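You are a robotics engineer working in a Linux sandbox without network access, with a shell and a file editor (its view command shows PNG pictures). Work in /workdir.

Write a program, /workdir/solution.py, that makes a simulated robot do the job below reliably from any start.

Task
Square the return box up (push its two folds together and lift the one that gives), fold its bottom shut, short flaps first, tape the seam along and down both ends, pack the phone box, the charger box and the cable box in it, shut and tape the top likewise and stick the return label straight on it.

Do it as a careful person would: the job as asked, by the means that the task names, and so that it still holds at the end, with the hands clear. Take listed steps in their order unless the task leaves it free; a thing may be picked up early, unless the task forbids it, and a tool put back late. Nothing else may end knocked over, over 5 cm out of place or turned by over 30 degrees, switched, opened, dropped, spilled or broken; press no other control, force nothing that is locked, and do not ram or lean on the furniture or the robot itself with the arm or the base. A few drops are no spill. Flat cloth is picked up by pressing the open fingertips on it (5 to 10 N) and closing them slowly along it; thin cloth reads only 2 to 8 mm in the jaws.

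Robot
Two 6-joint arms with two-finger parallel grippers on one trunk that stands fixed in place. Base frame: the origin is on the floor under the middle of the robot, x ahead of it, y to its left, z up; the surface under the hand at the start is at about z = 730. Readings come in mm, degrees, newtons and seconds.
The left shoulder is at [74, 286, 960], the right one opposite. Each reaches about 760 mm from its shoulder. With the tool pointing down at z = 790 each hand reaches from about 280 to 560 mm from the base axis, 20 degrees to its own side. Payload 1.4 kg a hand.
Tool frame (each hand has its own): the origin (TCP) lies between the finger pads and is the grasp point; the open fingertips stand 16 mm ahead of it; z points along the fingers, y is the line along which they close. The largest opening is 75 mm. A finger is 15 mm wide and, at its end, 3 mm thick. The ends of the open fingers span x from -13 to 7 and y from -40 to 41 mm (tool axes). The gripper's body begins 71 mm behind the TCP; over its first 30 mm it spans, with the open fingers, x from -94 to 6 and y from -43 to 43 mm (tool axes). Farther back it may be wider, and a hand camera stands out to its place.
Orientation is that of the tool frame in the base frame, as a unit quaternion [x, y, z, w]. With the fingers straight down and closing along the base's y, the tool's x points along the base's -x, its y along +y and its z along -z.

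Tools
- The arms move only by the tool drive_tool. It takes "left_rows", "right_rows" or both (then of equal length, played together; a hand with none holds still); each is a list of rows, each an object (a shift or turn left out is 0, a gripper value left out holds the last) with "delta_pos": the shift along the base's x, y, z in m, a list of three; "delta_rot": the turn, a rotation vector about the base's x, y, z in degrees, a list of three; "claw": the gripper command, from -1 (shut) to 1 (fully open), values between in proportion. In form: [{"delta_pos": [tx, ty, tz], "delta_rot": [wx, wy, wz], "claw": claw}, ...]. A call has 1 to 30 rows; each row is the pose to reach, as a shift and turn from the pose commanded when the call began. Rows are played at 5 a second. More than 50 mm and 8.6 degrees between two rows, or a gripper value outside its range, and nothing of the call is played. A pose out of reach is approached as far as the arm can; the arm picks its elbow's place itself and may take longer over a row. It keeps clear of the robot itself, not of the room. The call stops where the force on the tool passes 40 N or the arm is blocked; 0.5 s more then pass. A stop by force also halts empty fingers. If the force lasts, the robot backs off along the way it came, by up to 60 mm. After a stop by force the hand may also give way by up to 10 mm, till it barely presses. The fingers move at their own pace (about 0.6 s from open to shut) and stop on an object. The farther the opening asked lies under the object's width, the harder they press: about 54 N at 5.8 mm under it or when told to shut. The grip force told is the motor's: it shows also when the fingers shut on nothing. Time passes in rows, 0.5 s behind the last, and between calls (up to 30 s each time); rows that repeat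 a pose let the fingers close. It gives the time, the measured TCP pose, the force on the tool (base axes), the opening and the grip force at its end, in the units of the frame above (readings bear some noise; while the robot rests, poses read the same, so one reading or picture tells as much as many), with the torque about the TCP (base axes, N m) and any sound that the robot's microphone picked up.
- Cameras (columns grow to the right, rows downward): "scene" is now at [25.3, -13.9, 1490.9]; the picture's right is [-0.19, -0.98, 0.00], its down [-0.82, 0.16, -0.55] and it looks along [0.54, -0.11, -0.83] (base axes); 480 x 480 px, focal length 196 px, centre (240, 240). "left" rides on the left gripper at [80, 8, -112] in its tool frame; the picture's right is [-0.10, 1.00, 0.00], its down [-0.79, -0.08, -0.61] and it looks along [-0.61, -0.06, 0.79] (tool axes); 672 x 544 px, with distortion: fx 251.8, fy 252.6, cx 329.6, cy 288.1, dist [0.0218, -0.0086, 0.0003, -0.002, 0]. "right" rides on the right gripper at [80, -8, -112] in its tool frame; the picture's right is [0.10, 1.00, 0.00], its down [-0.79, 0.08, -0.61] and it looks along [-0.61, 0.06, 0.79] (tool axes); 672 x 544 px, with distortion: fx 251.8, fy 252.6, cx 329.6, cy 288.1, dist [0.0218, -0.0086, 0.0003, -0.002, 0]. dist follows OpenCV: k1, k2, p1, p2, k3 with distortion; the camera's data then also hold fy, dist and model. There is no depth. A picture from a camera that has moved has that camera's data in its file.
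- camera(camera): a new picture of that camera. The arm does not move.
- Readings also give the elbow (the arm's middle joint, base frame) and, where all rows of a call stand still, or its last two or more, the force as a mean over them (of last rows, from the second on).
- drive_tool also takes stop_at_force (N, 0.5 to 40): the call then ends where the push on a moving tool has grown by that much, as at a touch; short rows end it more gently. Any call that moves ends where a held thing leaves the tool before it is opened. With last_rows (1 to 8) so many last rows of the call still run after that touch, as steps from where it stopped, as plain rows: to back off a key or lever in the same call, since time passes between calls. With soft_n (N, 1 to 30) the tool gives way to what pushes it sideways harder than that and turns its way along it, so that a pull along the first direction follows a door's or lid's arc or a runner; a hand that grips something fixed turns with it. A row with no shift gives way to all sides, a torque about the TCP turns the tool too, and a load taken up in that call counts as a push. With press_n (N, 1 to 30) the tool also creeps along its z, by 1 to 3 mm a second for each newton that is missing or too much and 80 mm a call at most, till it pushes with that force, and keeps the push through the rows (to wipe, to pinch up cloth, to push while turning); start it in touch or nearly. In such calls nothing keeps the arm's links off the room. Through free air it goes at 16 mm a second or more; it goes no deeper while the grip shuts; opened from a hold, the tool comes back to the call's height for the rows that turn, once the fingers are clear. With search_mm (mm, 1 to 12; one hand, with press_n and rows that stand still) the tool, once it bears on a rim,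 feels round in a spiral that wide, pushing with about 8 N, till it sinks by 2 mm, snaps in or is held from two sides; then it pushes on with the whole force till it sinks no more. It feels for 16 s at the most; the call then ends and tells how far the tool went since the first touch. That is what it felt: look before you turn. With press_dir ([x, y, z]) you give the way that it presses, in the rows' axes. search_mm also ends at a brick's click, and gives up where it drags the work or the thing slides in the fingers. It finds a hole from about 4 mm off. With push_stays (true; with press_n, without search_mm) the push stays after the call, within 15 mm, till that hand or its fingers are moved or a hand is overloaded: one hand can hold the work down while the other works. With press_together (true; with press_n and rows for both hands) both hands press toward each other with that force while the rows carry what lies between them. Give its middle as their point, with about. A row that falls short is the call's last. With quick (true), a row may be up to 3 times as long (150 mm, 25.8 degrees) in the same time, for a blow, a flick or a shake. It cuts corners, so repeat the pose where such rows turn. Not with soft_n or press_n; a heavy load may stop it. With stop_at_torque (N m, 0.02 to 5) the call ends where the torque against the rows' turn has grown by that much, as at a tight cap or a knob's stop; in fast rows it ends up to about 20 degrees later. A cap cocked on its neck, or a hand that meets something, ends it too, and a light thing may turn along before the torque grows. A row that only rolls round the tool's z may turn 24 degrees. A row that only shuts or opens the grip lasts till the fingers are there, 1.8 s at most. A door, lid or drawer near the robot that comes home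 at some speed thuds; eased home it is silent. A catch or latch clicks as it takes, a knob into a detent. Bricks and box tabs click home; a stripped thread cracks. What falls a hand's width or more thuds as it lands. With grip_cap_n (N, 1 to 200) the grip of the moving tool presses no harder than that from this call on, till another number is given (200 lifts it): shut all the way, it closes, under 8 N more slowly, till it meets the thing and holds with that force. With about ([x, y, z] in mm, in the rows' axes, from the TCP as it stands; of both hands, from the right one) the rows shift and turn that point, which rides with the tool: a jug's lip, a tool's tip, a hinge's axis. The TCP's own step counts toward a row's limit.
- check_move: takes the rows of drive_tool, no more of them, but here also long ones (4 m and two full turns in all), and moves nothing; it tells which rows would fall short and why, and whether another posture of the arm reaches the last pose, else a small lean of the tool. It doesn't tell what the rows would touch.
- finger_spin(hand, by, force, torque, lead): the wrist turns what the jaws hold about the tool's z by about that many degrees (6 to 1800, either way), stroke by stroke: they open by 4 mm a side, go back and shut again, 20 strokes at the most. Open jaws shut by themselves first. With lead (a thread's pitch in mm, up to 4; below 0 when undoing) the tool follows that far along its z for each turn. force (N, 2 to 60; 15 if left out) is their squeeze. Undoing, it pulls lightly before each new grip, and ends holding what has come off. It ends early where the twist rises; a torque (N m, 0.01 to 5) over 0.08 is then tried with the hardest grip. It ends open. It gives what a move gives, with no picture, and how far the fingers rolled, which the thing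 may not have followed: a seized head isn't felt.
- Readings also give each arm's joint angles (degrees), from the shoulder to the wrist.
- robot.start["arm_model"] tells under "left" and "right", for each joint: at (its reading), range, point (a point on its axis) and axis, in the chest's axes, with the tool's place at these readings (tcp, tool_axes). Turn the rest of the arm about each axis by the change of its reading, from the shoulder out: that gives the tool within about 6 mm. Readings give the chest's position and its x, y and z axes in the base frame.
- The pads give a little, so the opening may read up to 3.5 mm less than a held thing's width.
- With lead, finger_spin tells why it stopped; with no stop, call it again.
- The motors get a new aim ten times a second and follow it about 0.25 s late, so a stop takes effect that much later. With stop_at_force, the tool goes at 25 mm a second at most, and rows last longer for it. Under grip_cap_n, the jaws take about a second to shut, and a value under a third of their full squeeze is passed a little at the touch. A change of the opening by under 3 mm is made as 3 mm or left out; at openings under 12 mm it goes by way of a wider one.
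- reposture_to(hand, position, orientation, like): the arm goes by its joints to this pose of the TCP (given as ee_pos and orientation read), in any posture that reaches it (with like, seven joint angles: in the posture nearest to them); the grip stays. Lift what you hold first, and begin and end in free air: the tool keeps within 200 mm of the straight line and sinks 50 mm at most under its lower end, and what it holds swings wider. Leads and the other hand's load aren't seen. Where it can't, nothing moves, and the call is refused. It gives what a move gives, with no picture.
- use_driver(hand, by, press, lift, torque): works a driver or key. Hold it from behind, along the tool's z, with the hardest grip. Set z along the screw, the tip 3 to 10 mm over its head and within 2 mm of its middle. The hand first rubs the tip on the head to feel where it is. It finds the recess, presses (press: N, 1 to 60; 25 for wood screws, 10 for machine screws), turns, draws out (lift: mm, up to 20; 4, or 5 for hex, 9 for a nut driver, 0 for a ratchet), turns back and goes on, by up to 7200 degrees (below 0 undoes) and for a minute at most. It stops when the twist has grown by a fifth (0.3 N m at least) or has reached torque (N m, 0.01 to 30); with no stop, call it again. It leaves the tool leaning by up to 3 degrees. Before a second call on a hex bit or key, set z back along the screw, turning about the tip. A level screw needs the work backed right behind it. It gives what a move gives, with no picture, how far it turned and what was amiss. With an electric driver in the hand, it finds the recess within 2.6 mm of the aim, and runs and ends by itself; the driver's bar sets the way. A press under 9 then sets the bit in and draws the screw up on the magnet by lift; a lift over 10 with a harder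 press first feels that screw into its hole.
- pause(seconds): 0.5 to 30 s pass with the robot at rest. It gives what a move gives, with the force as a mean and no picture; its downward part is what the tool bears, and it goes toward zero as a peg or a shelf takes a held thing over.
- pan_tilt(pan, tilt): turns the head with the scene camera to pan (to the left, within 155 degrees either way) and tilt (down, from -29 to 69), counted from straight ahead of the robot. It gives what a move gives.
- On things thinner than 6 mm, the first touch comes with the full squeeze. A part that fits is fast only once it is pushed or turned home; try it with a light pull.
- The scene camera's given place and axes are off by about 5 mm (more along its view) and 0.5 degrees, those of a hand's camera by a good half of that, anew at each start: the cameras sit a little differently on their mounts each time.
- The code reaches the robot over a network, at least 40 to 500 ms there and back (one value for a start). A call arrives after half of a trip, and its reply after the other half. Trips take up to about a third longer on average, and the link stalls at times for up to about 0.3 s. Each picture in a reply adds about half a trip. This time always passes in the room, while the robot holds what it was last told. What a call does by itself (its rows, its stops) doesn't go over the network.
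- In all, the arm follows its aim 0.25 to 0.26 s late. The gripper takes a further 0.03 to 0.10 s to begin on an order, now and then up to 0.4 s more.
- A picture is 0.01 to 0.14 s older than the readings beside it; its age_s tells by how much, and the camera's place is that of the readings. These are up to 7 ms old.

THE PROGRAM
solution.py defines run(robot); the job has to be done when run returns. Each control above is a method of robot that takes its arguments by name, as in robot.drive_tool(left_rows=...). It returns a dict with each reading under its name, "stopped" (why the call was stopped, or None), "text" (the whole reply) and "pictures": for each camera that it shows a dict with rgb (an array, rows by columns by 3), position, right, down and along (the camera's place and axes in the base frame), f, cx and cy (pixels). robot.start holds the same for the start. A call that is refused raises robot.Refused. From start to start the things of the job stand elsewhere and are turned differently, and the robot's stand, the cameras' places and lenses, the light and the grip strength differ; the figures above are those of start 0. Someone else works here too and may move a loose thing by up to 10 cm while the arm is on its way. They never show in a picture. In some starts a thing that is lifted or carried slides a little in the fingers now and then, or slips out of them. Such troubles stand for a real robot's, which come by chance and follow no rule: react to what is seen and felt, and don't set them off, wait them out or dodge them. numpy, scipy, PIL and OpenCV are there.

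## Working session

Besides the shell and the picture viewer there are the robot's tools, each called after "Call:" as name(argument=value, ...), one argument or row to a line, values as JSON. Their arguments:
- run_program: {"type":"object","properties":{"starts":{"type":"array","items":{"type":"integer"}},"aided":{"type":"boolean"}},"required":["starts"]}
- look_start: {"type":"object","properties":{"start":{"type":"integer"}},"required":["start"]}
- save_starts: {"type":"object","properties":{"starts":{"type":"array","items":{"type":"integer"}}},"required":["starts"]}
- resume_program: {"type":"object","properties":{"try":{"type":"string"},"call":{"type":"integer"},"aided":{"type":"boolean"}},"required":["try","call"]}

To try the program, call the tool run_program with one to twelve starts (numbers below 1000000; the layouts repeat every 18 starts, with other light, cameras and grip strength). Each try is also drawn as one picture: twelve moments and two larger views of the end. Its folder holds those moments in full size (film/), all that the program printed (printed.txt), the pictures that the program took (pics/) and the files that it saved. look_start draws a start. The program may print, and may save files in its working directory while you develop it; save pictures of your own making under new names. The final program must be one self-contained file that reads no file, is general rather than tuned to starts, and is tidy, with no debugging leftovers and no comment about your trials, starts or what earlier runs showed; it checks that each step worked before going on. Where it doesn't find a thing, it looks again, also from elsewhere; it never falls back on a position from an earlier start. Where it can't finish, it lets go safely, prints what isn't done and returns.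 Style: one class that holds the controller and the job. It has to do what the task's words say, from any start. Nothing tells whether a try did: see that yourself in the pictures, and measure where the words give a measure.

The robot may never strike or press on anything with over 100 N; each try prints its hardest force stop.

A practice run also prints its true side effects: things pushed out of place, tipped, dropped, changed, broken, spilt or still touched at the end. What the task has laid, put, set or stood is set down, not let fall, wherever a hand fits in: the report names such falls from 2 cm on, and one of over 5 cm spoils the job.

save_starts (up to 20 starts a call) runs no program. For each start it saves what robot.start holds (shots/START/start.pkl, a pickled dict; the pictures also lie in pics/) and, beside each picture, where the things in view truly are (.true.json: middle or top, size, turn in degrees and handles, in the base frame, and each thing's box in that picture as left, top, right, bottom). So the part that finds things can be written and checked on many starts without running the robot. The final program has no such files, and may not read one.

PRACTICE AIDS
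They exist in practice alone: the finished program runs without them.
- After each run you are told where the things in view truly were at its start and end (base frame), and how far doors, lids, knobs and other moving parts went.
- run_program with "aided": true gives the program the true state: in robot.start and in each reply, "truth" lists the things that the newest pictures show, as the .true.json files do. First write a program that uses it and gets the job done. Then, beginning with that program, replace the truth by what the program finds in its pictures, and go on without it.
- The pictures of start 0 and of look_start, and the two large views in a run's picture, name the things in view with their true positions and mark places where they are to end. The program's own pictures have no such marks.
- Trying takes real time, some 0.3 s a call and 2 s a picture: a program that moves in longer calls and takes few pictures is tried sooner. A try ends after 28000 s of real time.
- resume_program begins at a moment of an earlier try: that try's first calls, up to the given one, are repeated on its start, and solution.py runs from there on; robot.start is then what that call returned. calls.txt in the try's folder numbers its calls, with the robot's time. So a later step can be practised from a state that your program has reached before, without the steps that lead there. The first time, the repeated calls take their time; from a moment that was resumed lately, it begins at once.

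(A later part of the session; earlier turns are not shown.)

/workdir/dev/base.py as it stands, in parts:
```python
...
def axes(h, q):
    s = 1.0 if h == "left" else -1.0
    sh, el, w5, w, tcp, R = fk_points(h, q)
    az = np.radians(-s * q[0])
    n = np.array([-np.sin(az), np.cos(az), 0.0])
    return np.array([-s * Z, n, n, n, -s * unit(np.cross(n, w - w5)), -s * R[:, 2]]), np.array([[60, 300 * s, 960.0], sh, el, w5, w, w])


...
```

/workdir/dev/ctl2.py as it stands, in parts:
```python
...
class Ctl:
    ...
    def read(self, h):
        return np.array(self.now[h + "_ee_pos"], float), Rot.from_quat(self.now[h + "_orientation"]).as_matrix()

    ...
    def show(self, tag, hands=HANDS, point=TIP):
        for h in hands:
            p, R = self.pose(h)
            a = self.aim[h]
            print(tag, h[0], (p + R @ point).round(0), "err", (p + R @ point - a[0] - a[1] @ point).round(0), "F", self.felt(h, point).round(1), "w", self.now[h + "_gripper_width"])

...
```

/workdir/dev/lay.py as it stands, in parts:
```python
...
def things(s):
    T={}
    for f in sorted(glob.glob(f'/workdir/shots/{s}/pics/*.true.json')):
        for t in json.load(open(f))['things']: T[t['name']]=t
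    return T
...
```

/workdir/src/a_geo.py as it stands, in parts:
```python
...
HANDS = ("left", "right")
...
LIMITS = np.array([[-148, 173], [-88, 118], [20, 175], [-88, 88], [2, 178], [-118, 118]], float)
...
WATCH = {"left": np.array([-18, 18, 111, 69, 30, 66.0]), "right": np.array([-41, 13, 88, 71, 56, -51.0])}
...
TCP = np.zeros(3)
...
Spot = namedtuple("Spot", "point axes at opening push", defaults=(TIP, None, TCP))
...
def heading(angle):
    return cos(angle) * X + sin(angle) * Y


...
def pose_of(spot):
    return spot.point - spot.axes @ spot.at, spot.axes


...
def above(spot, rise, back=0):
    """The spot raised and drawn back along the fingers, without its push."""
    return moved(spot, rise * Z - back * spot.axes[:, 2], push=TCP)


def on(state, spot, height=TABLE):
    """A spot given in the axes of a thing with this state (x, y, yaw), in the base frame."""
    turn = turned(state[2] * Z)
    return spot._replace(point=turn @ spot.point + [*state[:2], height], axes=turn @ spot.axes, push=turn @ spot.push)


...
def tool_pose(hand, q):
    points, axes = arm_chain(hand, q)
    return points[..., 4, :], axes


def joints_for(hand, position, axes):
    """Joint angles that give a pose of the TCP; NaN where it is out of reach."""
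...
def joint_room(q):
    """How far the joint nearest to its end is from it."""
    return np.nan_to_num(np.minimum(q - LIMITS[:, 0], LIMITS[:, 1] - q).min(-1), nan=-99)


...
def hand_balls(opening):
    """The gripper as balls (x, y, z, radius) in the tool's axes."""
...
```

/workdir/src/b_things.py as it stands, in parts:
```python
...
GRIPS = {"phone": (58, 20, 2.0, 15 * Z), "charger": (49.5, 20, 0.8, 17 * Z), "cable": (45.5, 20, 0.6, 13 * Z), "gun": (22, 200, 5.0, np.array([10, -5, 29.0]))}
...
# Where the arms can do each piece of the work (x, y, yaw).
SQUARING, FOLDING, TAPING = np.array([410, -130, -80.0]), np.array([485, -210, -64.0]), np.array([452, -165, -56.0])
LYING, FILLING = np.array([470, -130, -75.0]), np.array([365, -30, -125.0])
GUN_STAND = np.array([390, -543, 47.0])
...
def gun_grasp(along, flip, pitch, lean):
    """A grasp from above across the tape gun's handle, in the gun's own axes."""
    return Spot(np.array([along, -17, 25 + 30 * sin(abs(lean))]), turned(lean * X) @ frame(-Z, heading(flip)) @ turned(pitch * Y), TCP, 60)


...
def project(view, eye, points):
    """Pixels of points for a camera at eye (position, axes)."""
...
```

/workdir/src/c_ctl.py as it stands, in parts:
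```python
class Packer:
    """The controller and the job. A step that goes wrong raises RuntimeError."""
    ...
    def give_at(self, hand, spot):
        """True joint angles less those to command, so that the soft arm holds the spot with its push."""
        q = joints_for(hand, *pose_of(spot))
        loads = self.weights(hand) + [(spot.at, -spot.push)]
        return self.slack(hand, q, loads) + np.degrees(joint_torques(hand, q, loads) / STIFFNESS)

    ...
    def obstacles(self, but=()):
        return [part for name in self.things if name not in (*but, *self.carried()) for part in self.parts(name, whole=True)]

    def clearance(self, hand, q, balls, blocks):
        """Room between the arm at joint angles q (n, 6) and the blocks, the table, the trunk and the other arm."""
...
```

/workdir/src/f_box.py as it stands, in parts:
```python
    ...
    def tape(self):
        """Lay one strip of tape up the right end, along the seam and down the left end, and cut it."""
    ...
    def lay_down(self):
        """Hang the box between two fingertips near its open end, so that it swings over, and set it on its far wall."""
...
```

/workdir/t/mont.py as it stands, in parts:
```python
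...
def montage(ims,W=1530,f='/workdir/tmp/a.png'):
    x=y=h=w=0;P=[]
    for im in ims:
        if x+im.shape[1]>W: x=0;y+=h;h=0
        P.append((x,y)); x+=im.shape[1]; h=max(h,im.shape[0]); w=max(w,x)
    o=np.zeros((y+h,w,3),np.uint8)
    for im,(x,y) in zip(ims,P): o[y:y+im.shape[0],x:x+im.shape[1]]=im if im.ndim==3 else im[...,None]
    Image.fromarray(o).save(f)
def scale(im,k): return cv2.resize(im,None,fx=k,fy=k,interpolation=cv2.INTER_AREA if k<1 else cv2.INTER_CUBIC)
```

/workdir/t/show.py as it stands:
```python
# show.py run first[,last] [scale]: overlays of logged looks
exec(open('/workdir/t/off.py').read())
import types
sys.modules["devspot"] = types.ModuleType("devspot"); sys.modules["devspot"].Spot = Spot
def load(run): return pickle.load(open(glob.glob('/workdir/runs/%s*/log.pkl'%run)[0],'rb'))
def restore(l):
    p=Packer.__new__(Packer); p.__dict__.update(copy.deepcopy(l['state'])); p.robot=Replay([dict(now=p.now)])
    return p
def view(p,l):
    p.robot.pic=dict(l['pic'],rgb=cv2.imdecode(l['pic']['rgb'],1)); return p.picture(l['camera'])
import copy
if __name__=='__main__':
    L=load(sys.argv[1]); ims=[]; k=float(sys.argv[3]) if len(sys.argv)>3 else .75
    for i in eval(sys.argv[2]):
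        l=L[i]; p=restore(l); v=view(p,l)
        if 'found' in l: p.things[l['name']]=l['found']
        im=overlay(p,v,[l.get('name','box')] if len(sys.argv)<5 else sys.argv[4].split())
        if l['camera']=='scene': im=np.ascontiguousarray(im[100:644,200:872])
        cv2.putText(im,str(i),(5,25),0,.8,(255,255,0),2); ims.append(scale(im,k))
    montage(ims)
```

View /workdir/tmp/a.png

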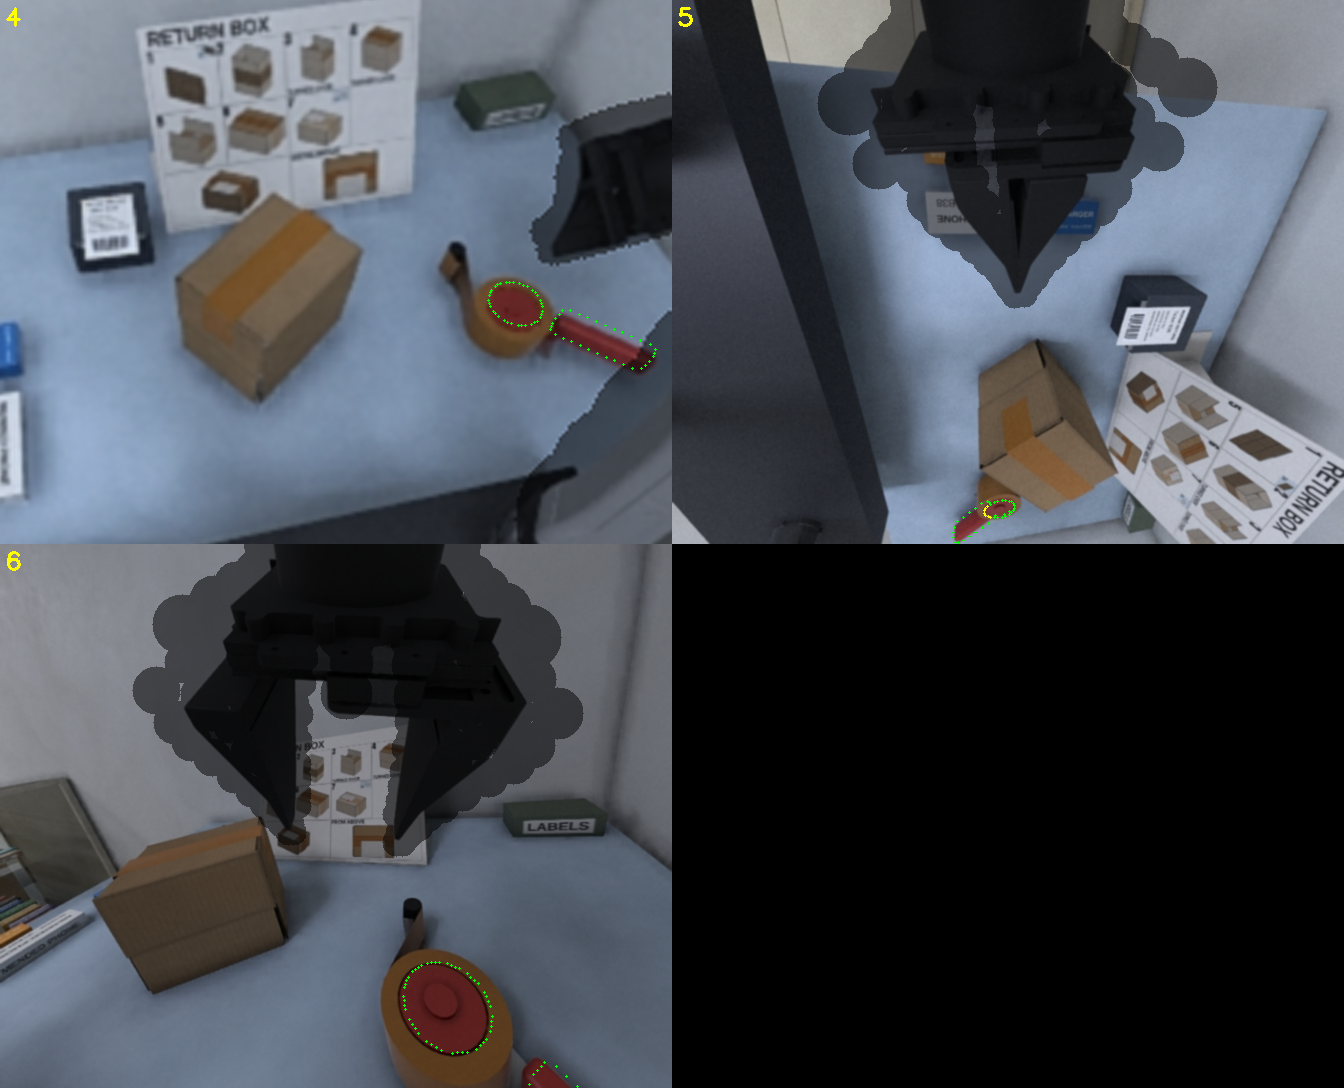

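```bash
cd /workdir/t && cat > room.py <<'E'
exec(open('show.py').read().split("if __name__")[0])
import traceback
class Dry(Packer):
    def rec(s,h,spot):
        q=joints_for(h,*pose_of(spot))
        if not np.isnan(q[0]): q=q-s.give_at(h,spot)
        r=float(joint_room(q)); f=[x for x in traceback.extract_stack() if x.filename=='<string>' and x.name not in('go','travel','rec','shift','play','roll','pinch','unpinch','assume','watch','see_box')]
        j=-1 if np.isnan(q[0]) else int(np.minimum(q-LIMITS[:,0],LIMITS[:,1]-q).argmin())
        s.rooms.append((round(r),h[0],j,f[-1].name if f else '',f[-1].lineno if f else 0)); s.aim[h]=spot
        if spot.opening is not None: s.opening[h]=spot.opening
    def go(s,step=0,turn=0,rows=0,**paths):
        for h,p in paths.items():
            for sp in (p if isinstance(p,list) else [p]): s.rec(h,sp)
    def travel(s,h,spot,but=()): s.rec(h,spot)
    def assume(s,h,q): s.aim[h]=Spot(*tool_pose(h,q),TCP)
    def look(s,*a): return 0
    def miss(s,h): return TCP
    def move_gun(s,*a): s.things['gun']=GUN_STAND.copy()
    def grip(s,h,o,force=0): s.opening[h]=o; return s.cur
    def take(s,name,choose):
        s.cur=GRIPS[name][0]; r=Packer.take(s,name,choose); s.cur=3; return r
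    def see_box(s): pass
def dry(state,stance='standing',shut=False,base=load('097')[4]):
    p=Dry.__new__(Dry); p.__dict__.update(copy.deepcopy(base['state'])); p.offsets={h:np.zeros(6) for h in HANDS}
    p.rooms=[]; p.cur=3; p.stance=stance; p.bottom_shut=shut; p.things['box']=np.array(state,float); return p
def scan(fn,base,stance='standing',shut=False,rest=(90,90,90,90,90),xs=(-30,-15,0,15,30),ys=(-30,0,30),yaws=(-10,0,10)):
    for a in yaws:
        for y in ys:
            row=[]
            for x in xs:
                p=dry(np.r_[base+[x,y,a],rest],stance,shut)
                try: fn(p)
                except RuntimeError as e: p.rooms.append((-88,'e',0,str(e)[:10],0))
                r=min(p.rooms); row.append('%3d%s%d:%-4d'%(r[0],r[1],r[2],r[4]))
            print('yaw %d y %d'%(base[2]+a,base[1]+y),*row)
E
cat > t11.py <<'E'
exec(open('room.py').read())
print('lay'); scan(lambda p:p.lay_down(),TAPING)
print('tape'); scan(lambda p:p.tape(),TAPING)
print('tape top'); scan(lambda p:p.tape(),TAPING,shut=True)
E
python3 t11.py; cd ..; cat src/[a-z]_*.py > tmp/all.py
```

```text
lay
yaw -66 y -195  10r3:1367  10r3:1367  11r3:1367  11r3:1367  12r3:1367
yaw -66 y -165  14l3:1368  16l3:1368  18l3:1368  19r3:1367  19r3:1367
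yaw -66 y -135  10l3:1368  13l3:1368  15l3:1368  17l3:1368  20l3:1368
yaw -56 y -195  -4r3:1367  -5r3:1367  -6r3:1367  -7r3:1367  -8r3:1367
yaw -56 y -165   2r3:1367   2r3:1367   1r3:1367   1r3:1367   0r3:1367
yaw -56 y -135   9l3:1368   9r3:1367   9r3:1367   8r3:1367   7r3:1367
yaw -46 y -195 -20r3:1367 -23r3:1367 -27r3:1367 -37r3:1367 -99r-1:1367
yaw -46 y -165 -13r3:1367 -15r3:1367 -18r3:1367 -22r3:1367 -30r3:1367
yaw -46 y -135  -7r3:1367  -8r3:1367 -10r3:1367 -13r3:1367 -17r3:1367
tape
yaw -66 y -195 -99l-1:1326 -99l-1:1325 -99l-1:1325 -99l-1:1325 -99l-1:1325
yaw -66 y -165   5r3:1306 -99l-1:1326 -99l-1:1325 -99l-1:1325 -99l-1:1325
yaw -66 y -135   5r3:1306   5r3:1306 -99l-1:1325 -99l-1:1325 -99l-1:1325
yaw -56 y -195   5r3:1306   5r3:1306   5r3:1306   5r3:1306 -99l-1:1325
yaw -56 y -165   5r3:1306   5r3:1306   5r3:1306   5r3:1306   5r3:1306
yaw -56 y -135   5r3:1306   5r3:1306   5r3:1306   5r3:1306   5r3:1306
yaw -46 y -195   5r3:1306   5r3:1306   5r3:1306 -99r-1:1308 -99r-1:1308
yaw -46 y -165   5r3:1306   5r3:1306   5r3:1306   5r3:1306 -99r-1:1308
yaw -46 y -135   5r3:1306   5r3:1306   5r3:1306   5r3:1306   5r3:1306
tape top
yaw -66 y -195   5r3:1306 -99l-1:1326 -99l-1:1325 -99l-1:1325 -99l-1:1325
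yaw -66 y -165   5r3:1306   5r3:1306 -99l-1:1326 -99l-1:1325 -99l-1:1325
yaw -66 y -135   5r3:1306   5r3:1306   5r3:1306 -99l-1:1326 -99l-1:1325
yaw -56 y -195   5r3:1306   5r3:1306   5r3:1306   5r3:1306   5r3:1306
yaw -56 y -165   5r3:1306   5r3:1306   5r3:1306   5r3:1306   5r3:1306
yaw -56 y -135   5r3:1306   5r3:1306   5r3:1306   5r3:1306   5r3:1306
yaw -46 y -195   5r3:1306   5r3:1306   5r3:1306   5r3:1306   5r3:1306
yaw -46 y -165   5r3:1306   5r3:1306   5r3:1306   5r3:1306   5r3:1306
yaw -46 y -135   5r3:1306   5r3:1306   5r3:1306   5r3:1306   5r3:1306
```

```bash
cd /workdir/t && cat > t11.py <<'E'
exec(open('room.py').read())
def both(p):
    p.tape(); p.rooms=[r for r in p.rooms if r[3] in('hold_longs',) or r[3]=='tape' and 1307<r[4]<1343]
kw=dict(xs=(-45,-30,-15,0,15),ys=(0,15,30,45),yaws=(-10,-5,0))
print('tape'); scan(both,TAPING,**kw)
print('tape top'); scan(both,TAPING,shut=True,**kw)
print('lay'); scan(lambda p:p.lay_down(),TAPING,**kw)
E
python3 t11.py; sed -n '1306p;1308p;1325,1326p;1343p' ../tmp/all.py
```

```text
tape
yaw -66 y -165  20r4:1334  18l2:1326 -99l-1:1326 -99l-1:1325 -99l-1:1325
yaw -66 y -150  20r4:1333  22r4:1333   6l2:1326 -99l-1:1325 -99l-1:1325
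yaw -66 y -135  19r4:1334  21r4:1334  14l2:1326 -99l-1:1325 -99l-1:1325
yaw -66 y -120  19r4:1333  21r4:1333  19l2:1326 -99l-1:1326 -99l-1:1325
yaw -61 y -165  23r4:1334  26r4:1334  27l2:1326  14l2:1326 -99l-1:1326
yaw -61 y -150  23r4:1333  25r4:1334  28r4:1333  20l2:1326 -99l-1:1326
yaw -61 y -135  22r4:1334  25r4:1333  27r4:1334  24l2:1326   9l2:1326
yaw -61 y -120  22r4:1333  24r4:1334  26r4:1334  28l2:1326  15l2:1326
yaw -56 y -165  22r4:1318  23r4:1318  24r4:1316  25r4:1316  24l2:1326
yaw -56 y -150  24r4:1318  25r4:1318  26r4:1316  26r4:1318  27r4:1316
yaw -56 y -135  26r4:1333  27r4:1318  28r4:1316  28r4:1318  29r4:1316
yaw -56 y -120  25r4:1334  28r4:1333  30r4:1316  30r4:1318  31r4:1316
tape top
yaw -66 y -165  20r4:1334  23r4:1333  18l2:1326 -99l-1:1326 -99l-1:1325
yaw -66 y -150  20r4:1333  22r4:1333  24l2:1326   7l2:1326 -99l-1:1325
yaw -66 y -135  19r4:1334  21r4:1334  23r4:1334  14l2:1326 -99l-1:1326
yaw -66 y -120  19r4:1333  21r4:1333  23r4:1333  19l2:1326 -99l-1:1326
yaw -61 y -165  23r4:1334  26r4:1334  28r4:1316  27l2:1326  14l2:1326
yaw -61 y -150  23r4:1333  25r4:1334  28r4:1333  30r4:1318  20l2:1326
yaw -61 y -135  22r4:1334  25r4:1333  27r4:1334  29r4:1334  25l2:1326
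yaw -61 y -120  22r4:1333  24r4:1334  26r4:1334  28r4:1334  29l2:1326
yaw -56 y -165  22r2:1337  23r4:1318  24r4:1316  25r4:1316  25r4:1318
yaw -56 y -150  24r4:1318  25r4:1318  26r4:1316  26r4:1318  27r4:1316
yaw -56 y -135  26r4:1333  27r4:1318  28r4:1316  28r4:1318  29r4:1316
yaw -56 y -120  25r4:1334  28r4:1333  30r4:1316  30r4:1318  31r4:1316
lay
yaw -66 y -165  12l3:1368  14l3:1368  16l3:1368  18l3:1368  19r3:1367
yaw -66 y -150  10l3:1368  12l3:1368  14l3:1368  16l3:1368  18l3:1368
yaw -66 y -135   8l3:1368  10l3:1368  13l3:1368  15l3:1368  17l3:1368
yaw -66 y -120   6l3:1368   9l3:1368  11l3:1368  14l3:1368  16l3:1368
yaw -61 y -165   9r3:1367  10r3:1367  10r3:1367  10r3:1367  10r3:1367
yaw -61 y -150   9l3:1368  11l3:1368  12l3:1368  14l3:1368  14r3:1367
yaw -61 y -135   7l3:1368   9l3:1368  11l3:1368  13l3:1368  15l3:1368
yaw -61 y -120   5l3:1368   7l3:1368   9l3:1368  11l3:1368  13l3:1368
yaw -56 y -165   2r3:1367   2r3:1367   2r3:1367   1r3:1367   1r3:1367
yaw -56 y -150   6r3:1367   6r3:1367   6r3:1367   5r3:1367   4r3:1367
yaw -56 y -135   7l3:1368   9l3:1368   9r3:1367   9r3:1367   8r3:1367
yaw -56 y -120   5l3:1368   6l3:1368   8l3:1368  10l3:1368  12l3:1368
        self.shift("right", 200 * Z, step=20)
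        self.travel("right", self.roller(-160, 44, -20))
        self.go(left=self.rim(moved(aside, 35 * Z - 20 * X)))
        self.go(step=10, left=self.rim(above(aside, 4)))
        self.shift("left", 50 * Z - 20 * heading(self.things["box"][2]))
```

```bash
cd /workdir && sed -i 's/np.array(\[452, -165, -56.0\])/np.array([432, -145, -59.0])/' src/b_things.py && cd t && cat > t11.py <<'E'
exec(open('room.py').read())
L=load('097'); p=restore(L[6]); v=view(p,L[6]); hidden=np.isnan(v.tones[...,0])
rng=np.random.default_rng(0); Q=rng.uniform(LIMITS[:,0]+12,LIMITS[:,1]-12,(400000,6)); Q[:,0]=rng.uniform(-60,70,len(Q))
pos,ax=tool_pose('right',Q); cam=pos+ax@v.position
u,w=heading(TAPING[2]),heading(TAPING[2]+90); c=np.r_[TAPING[:2],0]
wall=c+99*u+830*Z; d=cam-wall; dist=np.linalg.norm(d,axis=1); inc=np.degrees(np.arccos(d@u/dist))
look=ax@v.axes[:,2]; off=np.degrees(np.arccos(-(look*d).sum(1)/dist))
ok=(inc<52)&(dist>150)&(dist<380)&(off<35)&(pos[:,2]>900)
p.things['box']=np.r_[TAPING,90,90,90,90,90]; p.things['gun']=GUN_STAND.copy(); res=[]
pts=np.array([c+99*u+a*w+z*Z for a in(-60,0,60) for z in (750,820,895)])
for i in np.flatnonzero(ok):
    px=project(v,(cam[i],ax[i]@v.axes),pts).astype(int)
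    if (px<20).any() or (px>[652,524]).any() or hidden[px[:,1],px[:,0]].any(): continue
    cl=p.clearance('right',Q[i][None],hand_balls(60),p.obstacles())[0]
    if cl>50: res.append((np.linalg.norm((Q[i]-WATCH['right'])*[9,9,7,4.5,3.5,3]),Q[i].round(),inc[i],dist[i],cl,pos[i].round()))
for r in sorted(res,key=lambda r:r[0]+6*r[2])[:8]: print(*[np.round(x) for x in r])
print(tool_pose('right',WATCH['right'])[0], joints_for('right',*pose_of(above(on(GUN_STAND,gun_grasp(-48,0,12,0)),110))))
E
python3 t11.py
```

```text
[ 356.04 -471.69  996.79] [-53.46  40.46  79.04  62.71  78.2   79.31]
```

```bash
cd /workdir/t && cat > t11.py <<'E'
exec(open('room.py').read())
L=load('097'); p=restore(L[6]); v=view(p,L[6]); hidden=np.isnan(v.tones[...,0])
rng=np.random.default_rng(0); Q=rng.uniform(LIMITS[:,0]+12,LIMITS[:,1]-12,(3000000,6)); Q[:,0]=rng.uniform(-30,50,len(Q)); Q[:,1]=rng.uniform(0,70,len(Q)); Q[:,3]=rng.uniform(10,76,len(Q))
pos,ax=tool_pose('right',Q); cam=pos+ax@v.position
u,w=heading(TAPING[2]),heading(TAPING[2]+90); c=np.r_[TAPING[:2],0]
wall=c+99*u+830*Z; d=cam-wall; dist=np.linalg.norm(d,axis=1); inc=np.degrees(np.arccos(d@u/dist))
look=ax@v.axes[:,2]; off=np.degrees(np.arccos(-(look*d).sum(1)/dist))
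ok=(inc<62)&(dist>150)&(dist<400)&(off<45)&(pos[:,2]>880)
p.things['box']=np.r_[TAPING,90,90,90,90,90]; p.things['gun']=GUN_STAND.copy(); res=[]; print(ok.sum())
pts=np.array([c+99*u+a*w+z*Z for a in(-60,0,60) for z in (750,820,895)])
for i in np.flatnonzero(ok):
    px=project(v,(cam[i],ax[i]@v.axes),pts).astype(int)
    if (px<20).any() or (px>[652,524]).any() or hidden[px[:,1],px[:,0]].any(): continue
    cl=p.clearance('right',Q[i][None],hand_balls(60),p.obstacles())[0]
    if cl>45: res.append((np.linalg.norm((Q[i]-WATCH['right'])*[9,9,7,4.5,3.5,3]),Q[i].round(),inc[i],dist[i],cl,pos[i].round()))
for r in sorted(res,key=lambda r:r[0]+12*r[2])[:8]: print(*[np.round(x) for x in r])
E
python3 t11.py
```

```text
17620
261.0 [-29.  16.  91.  32.  33. -95.] 45.0 395.0 45.0 [ 536. -429. 1051.]
254.0 [ -26.   16.   91.   44.   36. -105.] 46.0 365.0 45.0 [ 515. -401. 1020.]
242.0 [-27.  14.  95.  43.  37. -98.] 47.0 361.0 46.0 [ 501. -406. 1011.]
276.0 [ -24.   16.   94.   36.   35. -100.] 45.0 351.0 45.0 [ 527. -389. 1017.]
221.0 [-28.  15.  93.  50.  32. -95.] 49.0 344.0 45.0 [ 484. -395. 1008.]
247.0 [ -26.   15.   89.   46.   30. -100.] 48.0 358.0 45.0 [ 512. -384. 1047.]
210.0 [-27.  14.  91.  43.  37. -78.] 51.0 354.0 46.0 [ 500. -403. 1027.]
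187.0 [-30.  15.  89.  39.  43. -63.] 53.0 375.0 45.0 [ 501. -443. 1027.]
```

```bash
cd /workdir && cat dev/e46.py; ls runs | sed -n 80,88p; tail -12 runs/087*/printed.txt | cut -c1-330
```

```text
START, RESUME = 7, ("086_start7", "label")

def go(c, robot):
    fake = type(robot).__name__ == "Fake"
    if fake: c.mem["expect"], c.mem["expect_u"] = np.array([437, -238, 820.]), dirn(-46)
    h = "left"
    c.park("right")
    m, u, w = standing(c)
    shove(c, m, u, (485, -235), -75)
    c.park("right")
    m, u, w = standing(c)
    top = m + 6 * Z
    def lab(tag):
        c.snap("right")
        t = c.T["return label"]
        print(tag, (np.array([u, w, Z]) @ (np.array(t["centre"]) - top)).round(0), "yaw", t["yaw"] + 90 - np.degrees(np.arctan2(u[1], u[0])).round(), "tilt", t["tilt"], t["foot_top_z"], "F", c.felt(h).round(1), c.now["left_gripper_width"])
    P = lambda a, z, pitch: at(top + a * u + z * Z, labeltool(u, pitch, 1))
    peek(c, "right", top + 130 * u - 150 * w + 130 * Z, top)
    c.go(h, *P(-55, 90, 8)); c.settle(h, 1); lab("over")
    for a, z, pitch in ((-45, 45, 8), (-45, 33, 8), (-49, 22, 14), (-52, 12, 21), (-53, 5, 26)):
        c.go(h, *P(a, z, pitch), step=5, turn=3, about=TIP); lab("z%d" % z)
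    c.mark("laid")
    R = frame(-Z - 0.15 * u + 0.2 * w, -w)
    press = lambda a, z, b=0: at(top + a * u + b * w + z * Z, R)
    c.swing("right", *press(25, 60), -1)
    c.go("right", *press(25, 4), step=15)
    c.loads["right"] = [(TIP, 5 * Z)]
    c.go("right", *press(25, 0), n=4); lab("pressed")
    c.go(h, *P(-53, 11, 26), -0.65, n=4); lab("open")
    for a, z in ((-63, 12), (-75, 14), (-95, 18), (-130, 40)):
        c.go(h, *P(a, z, 26), step=5); lab("back%d" % a)
    c.snap(h)
    c.mark("free")
080_start7
081_start7
082_start7
083_start7
084_start7
085_start7
086_start7
087_start7
088_start0
z33 [-11.   1.  14.] yaw 0.0 tilt 17 [825.0, 853.0] F [-1.4  2.   0.7] 0.3
z22 [-12.   0.   7.] yaw 0.0 tilt 7 [825.0, 840.0] F [ 0.1 -0.2  1. ] 0.3
z12 [-15.  -1.   7.] yaw -1.0 tilt 0 [825.0, 838.0] F [-0.7  0.2  2. ] 0.3
z5 [-12.   0.   8.] yaw -1.0 tilt 0 [825.0, 840.0] F [-0.1 -0.5  2.3] 0.3
MARK laid call 456
pressed [-12.   0.   8.] yaw 0.0 tilt 0 [825.0, 840.0] F [ 0.2 -0.7  2.2] 0.3
open [-13.  -0.   5.] yaw 0.0 tilt 0 [825.0, 834.0] F [ 2.9 -3.7  0. ] 13.2
back-63 [-14.   0.   3.] yaw 0.0 tilt 0 [825.0, 830.0] F [ 3.2 -3.9 -0.7] 13.2
back-75 [-14.   0.   0.] yaw 0.0 tilt 0 [825.0, 826.0] F [ 3.4 -3.8 -0.8] 13.2
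back-95 [-14.   0.   0.] yaw 0.0 tilt 0 [825.0, 826.0] F [ 3.8 -3.9 -1.9] 13.2
back-130 [-14.   0.   0.] yaw 0.0 tilt 0 [825.0, 826.0] F [ 3.9 -3.9 -1.8] 13.2
MARK free call 471
```

```bash
cd /workdir && python3 - <<'E'
import sys; sys.path.insert(0,'t')
exec(open('t/show.py').read().split("if __name__")[0])
L=load('097'); im=cv2.imdecode(L[5]['pic']['rgb'],1)
S=log(7); best=None
import glob
ims=[]
for i in (4,5,6,12,13):
    ims.append(np.ascontiguousarray(np.asarray(S[i]['pic']['rgb'],np.uint8)[::-1,::-1]))
montage([scale(x,.6) for x in ims])
E
cat dev/e45.py | tail -32
```

```text
START, RESUME = 7, ("082_start7", "taped")

def go(c, robot):
    fake = type(robot).__name__ == "Fake"
    if fake: c.mem["expect"], c.mem["expect_u"] = np.array([454, -166, 820.]), dirn(-56)
    m, u, w = standing(c)
    shove(c, m, u, (430, -260), -60)
    t = c.T["return label"]
    L, d = np.array(t["centre"], float), dirn(t["yaw"] + 90)
    peek(c, "right", L + [-70, -290, 130], L - 70 * d)
    m, u, w = standing(c)
    h = "left"
    R = labeltool(d, 10, 1)
    e = L - 57 * d
    c.swing(h, *at(e - 50 * d + 60 * Z, R), -0.4)
    c.go(h, *at(e - 25 * d, R), step=20); c.settle(h, 1); c.show("before", [h])
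    c.mark("before")
    c.go(h, *at(e + 18 * d - 1 * Z, R), step=8); c.show("in", [h]); c.snap("right"); c.snap("left"); labelshow(c, "in")
    c.grip(h, -1, 5, grip_cap_n=200); c.snap("right"); labelshow(c, "shut")
    for k, (a, z) in enumerate(((-5, 10), (-30, 20), (-70, 25), (-100, 35), (-100, 80))):
        c.go(h, *at(e + (18 + a) * d + z * Z, R), step=8); c.snap("right"); labelshow(c, "pull%d" % k)
    c.snap("left")
    c.mark("label")
```

View /workdir/tmp/a.png

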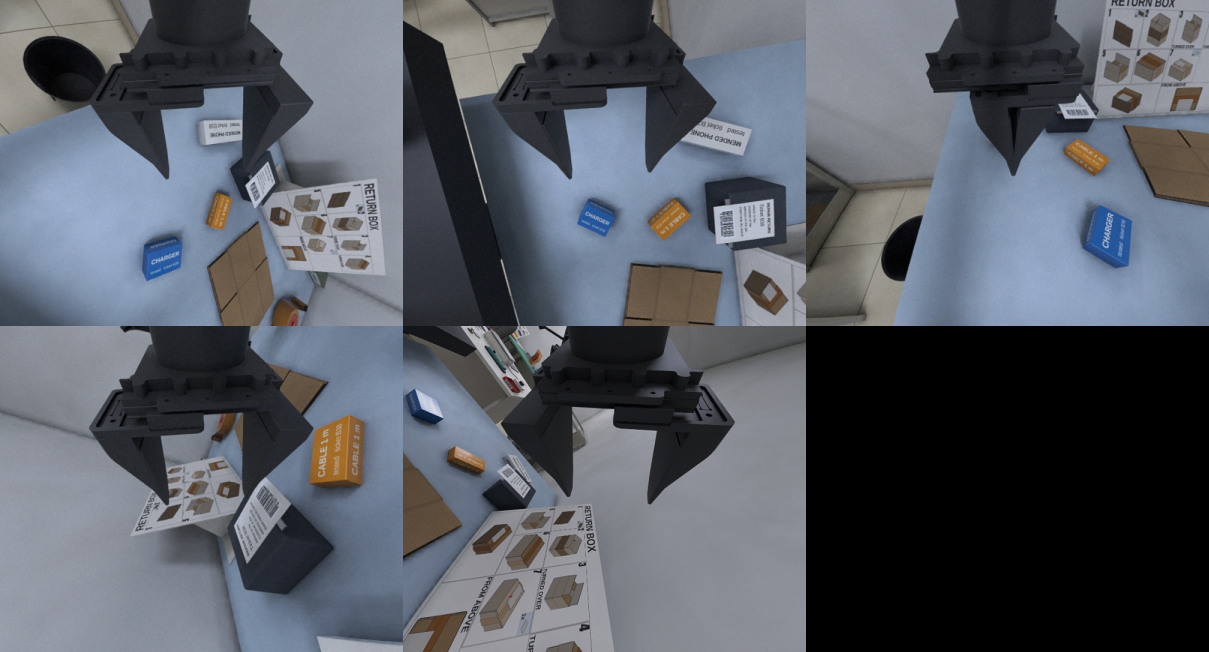

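```bash
cd /workdir && python3 - <<'E'
import sys; sys.path.insert(0,'t')
exec(open('t/show.py').read().split("if __name__")[0])
S=log(7)
a=np.ascontiguousarray(np.asarray(S[13]['pic']['rgb'],np.uint8)[::-1,::-1])[300:544,60:340]
b=np.ascontiguousarray(np.asarray(S[6]['pic']['rgb'],np.uint8)[::-1,::-1])[0:244,392:672]
montage([scale(np.ascontiguousarray(np.rot90(a)),2.5),scale(b,2.5)])
E
```

```text
(no output)
```

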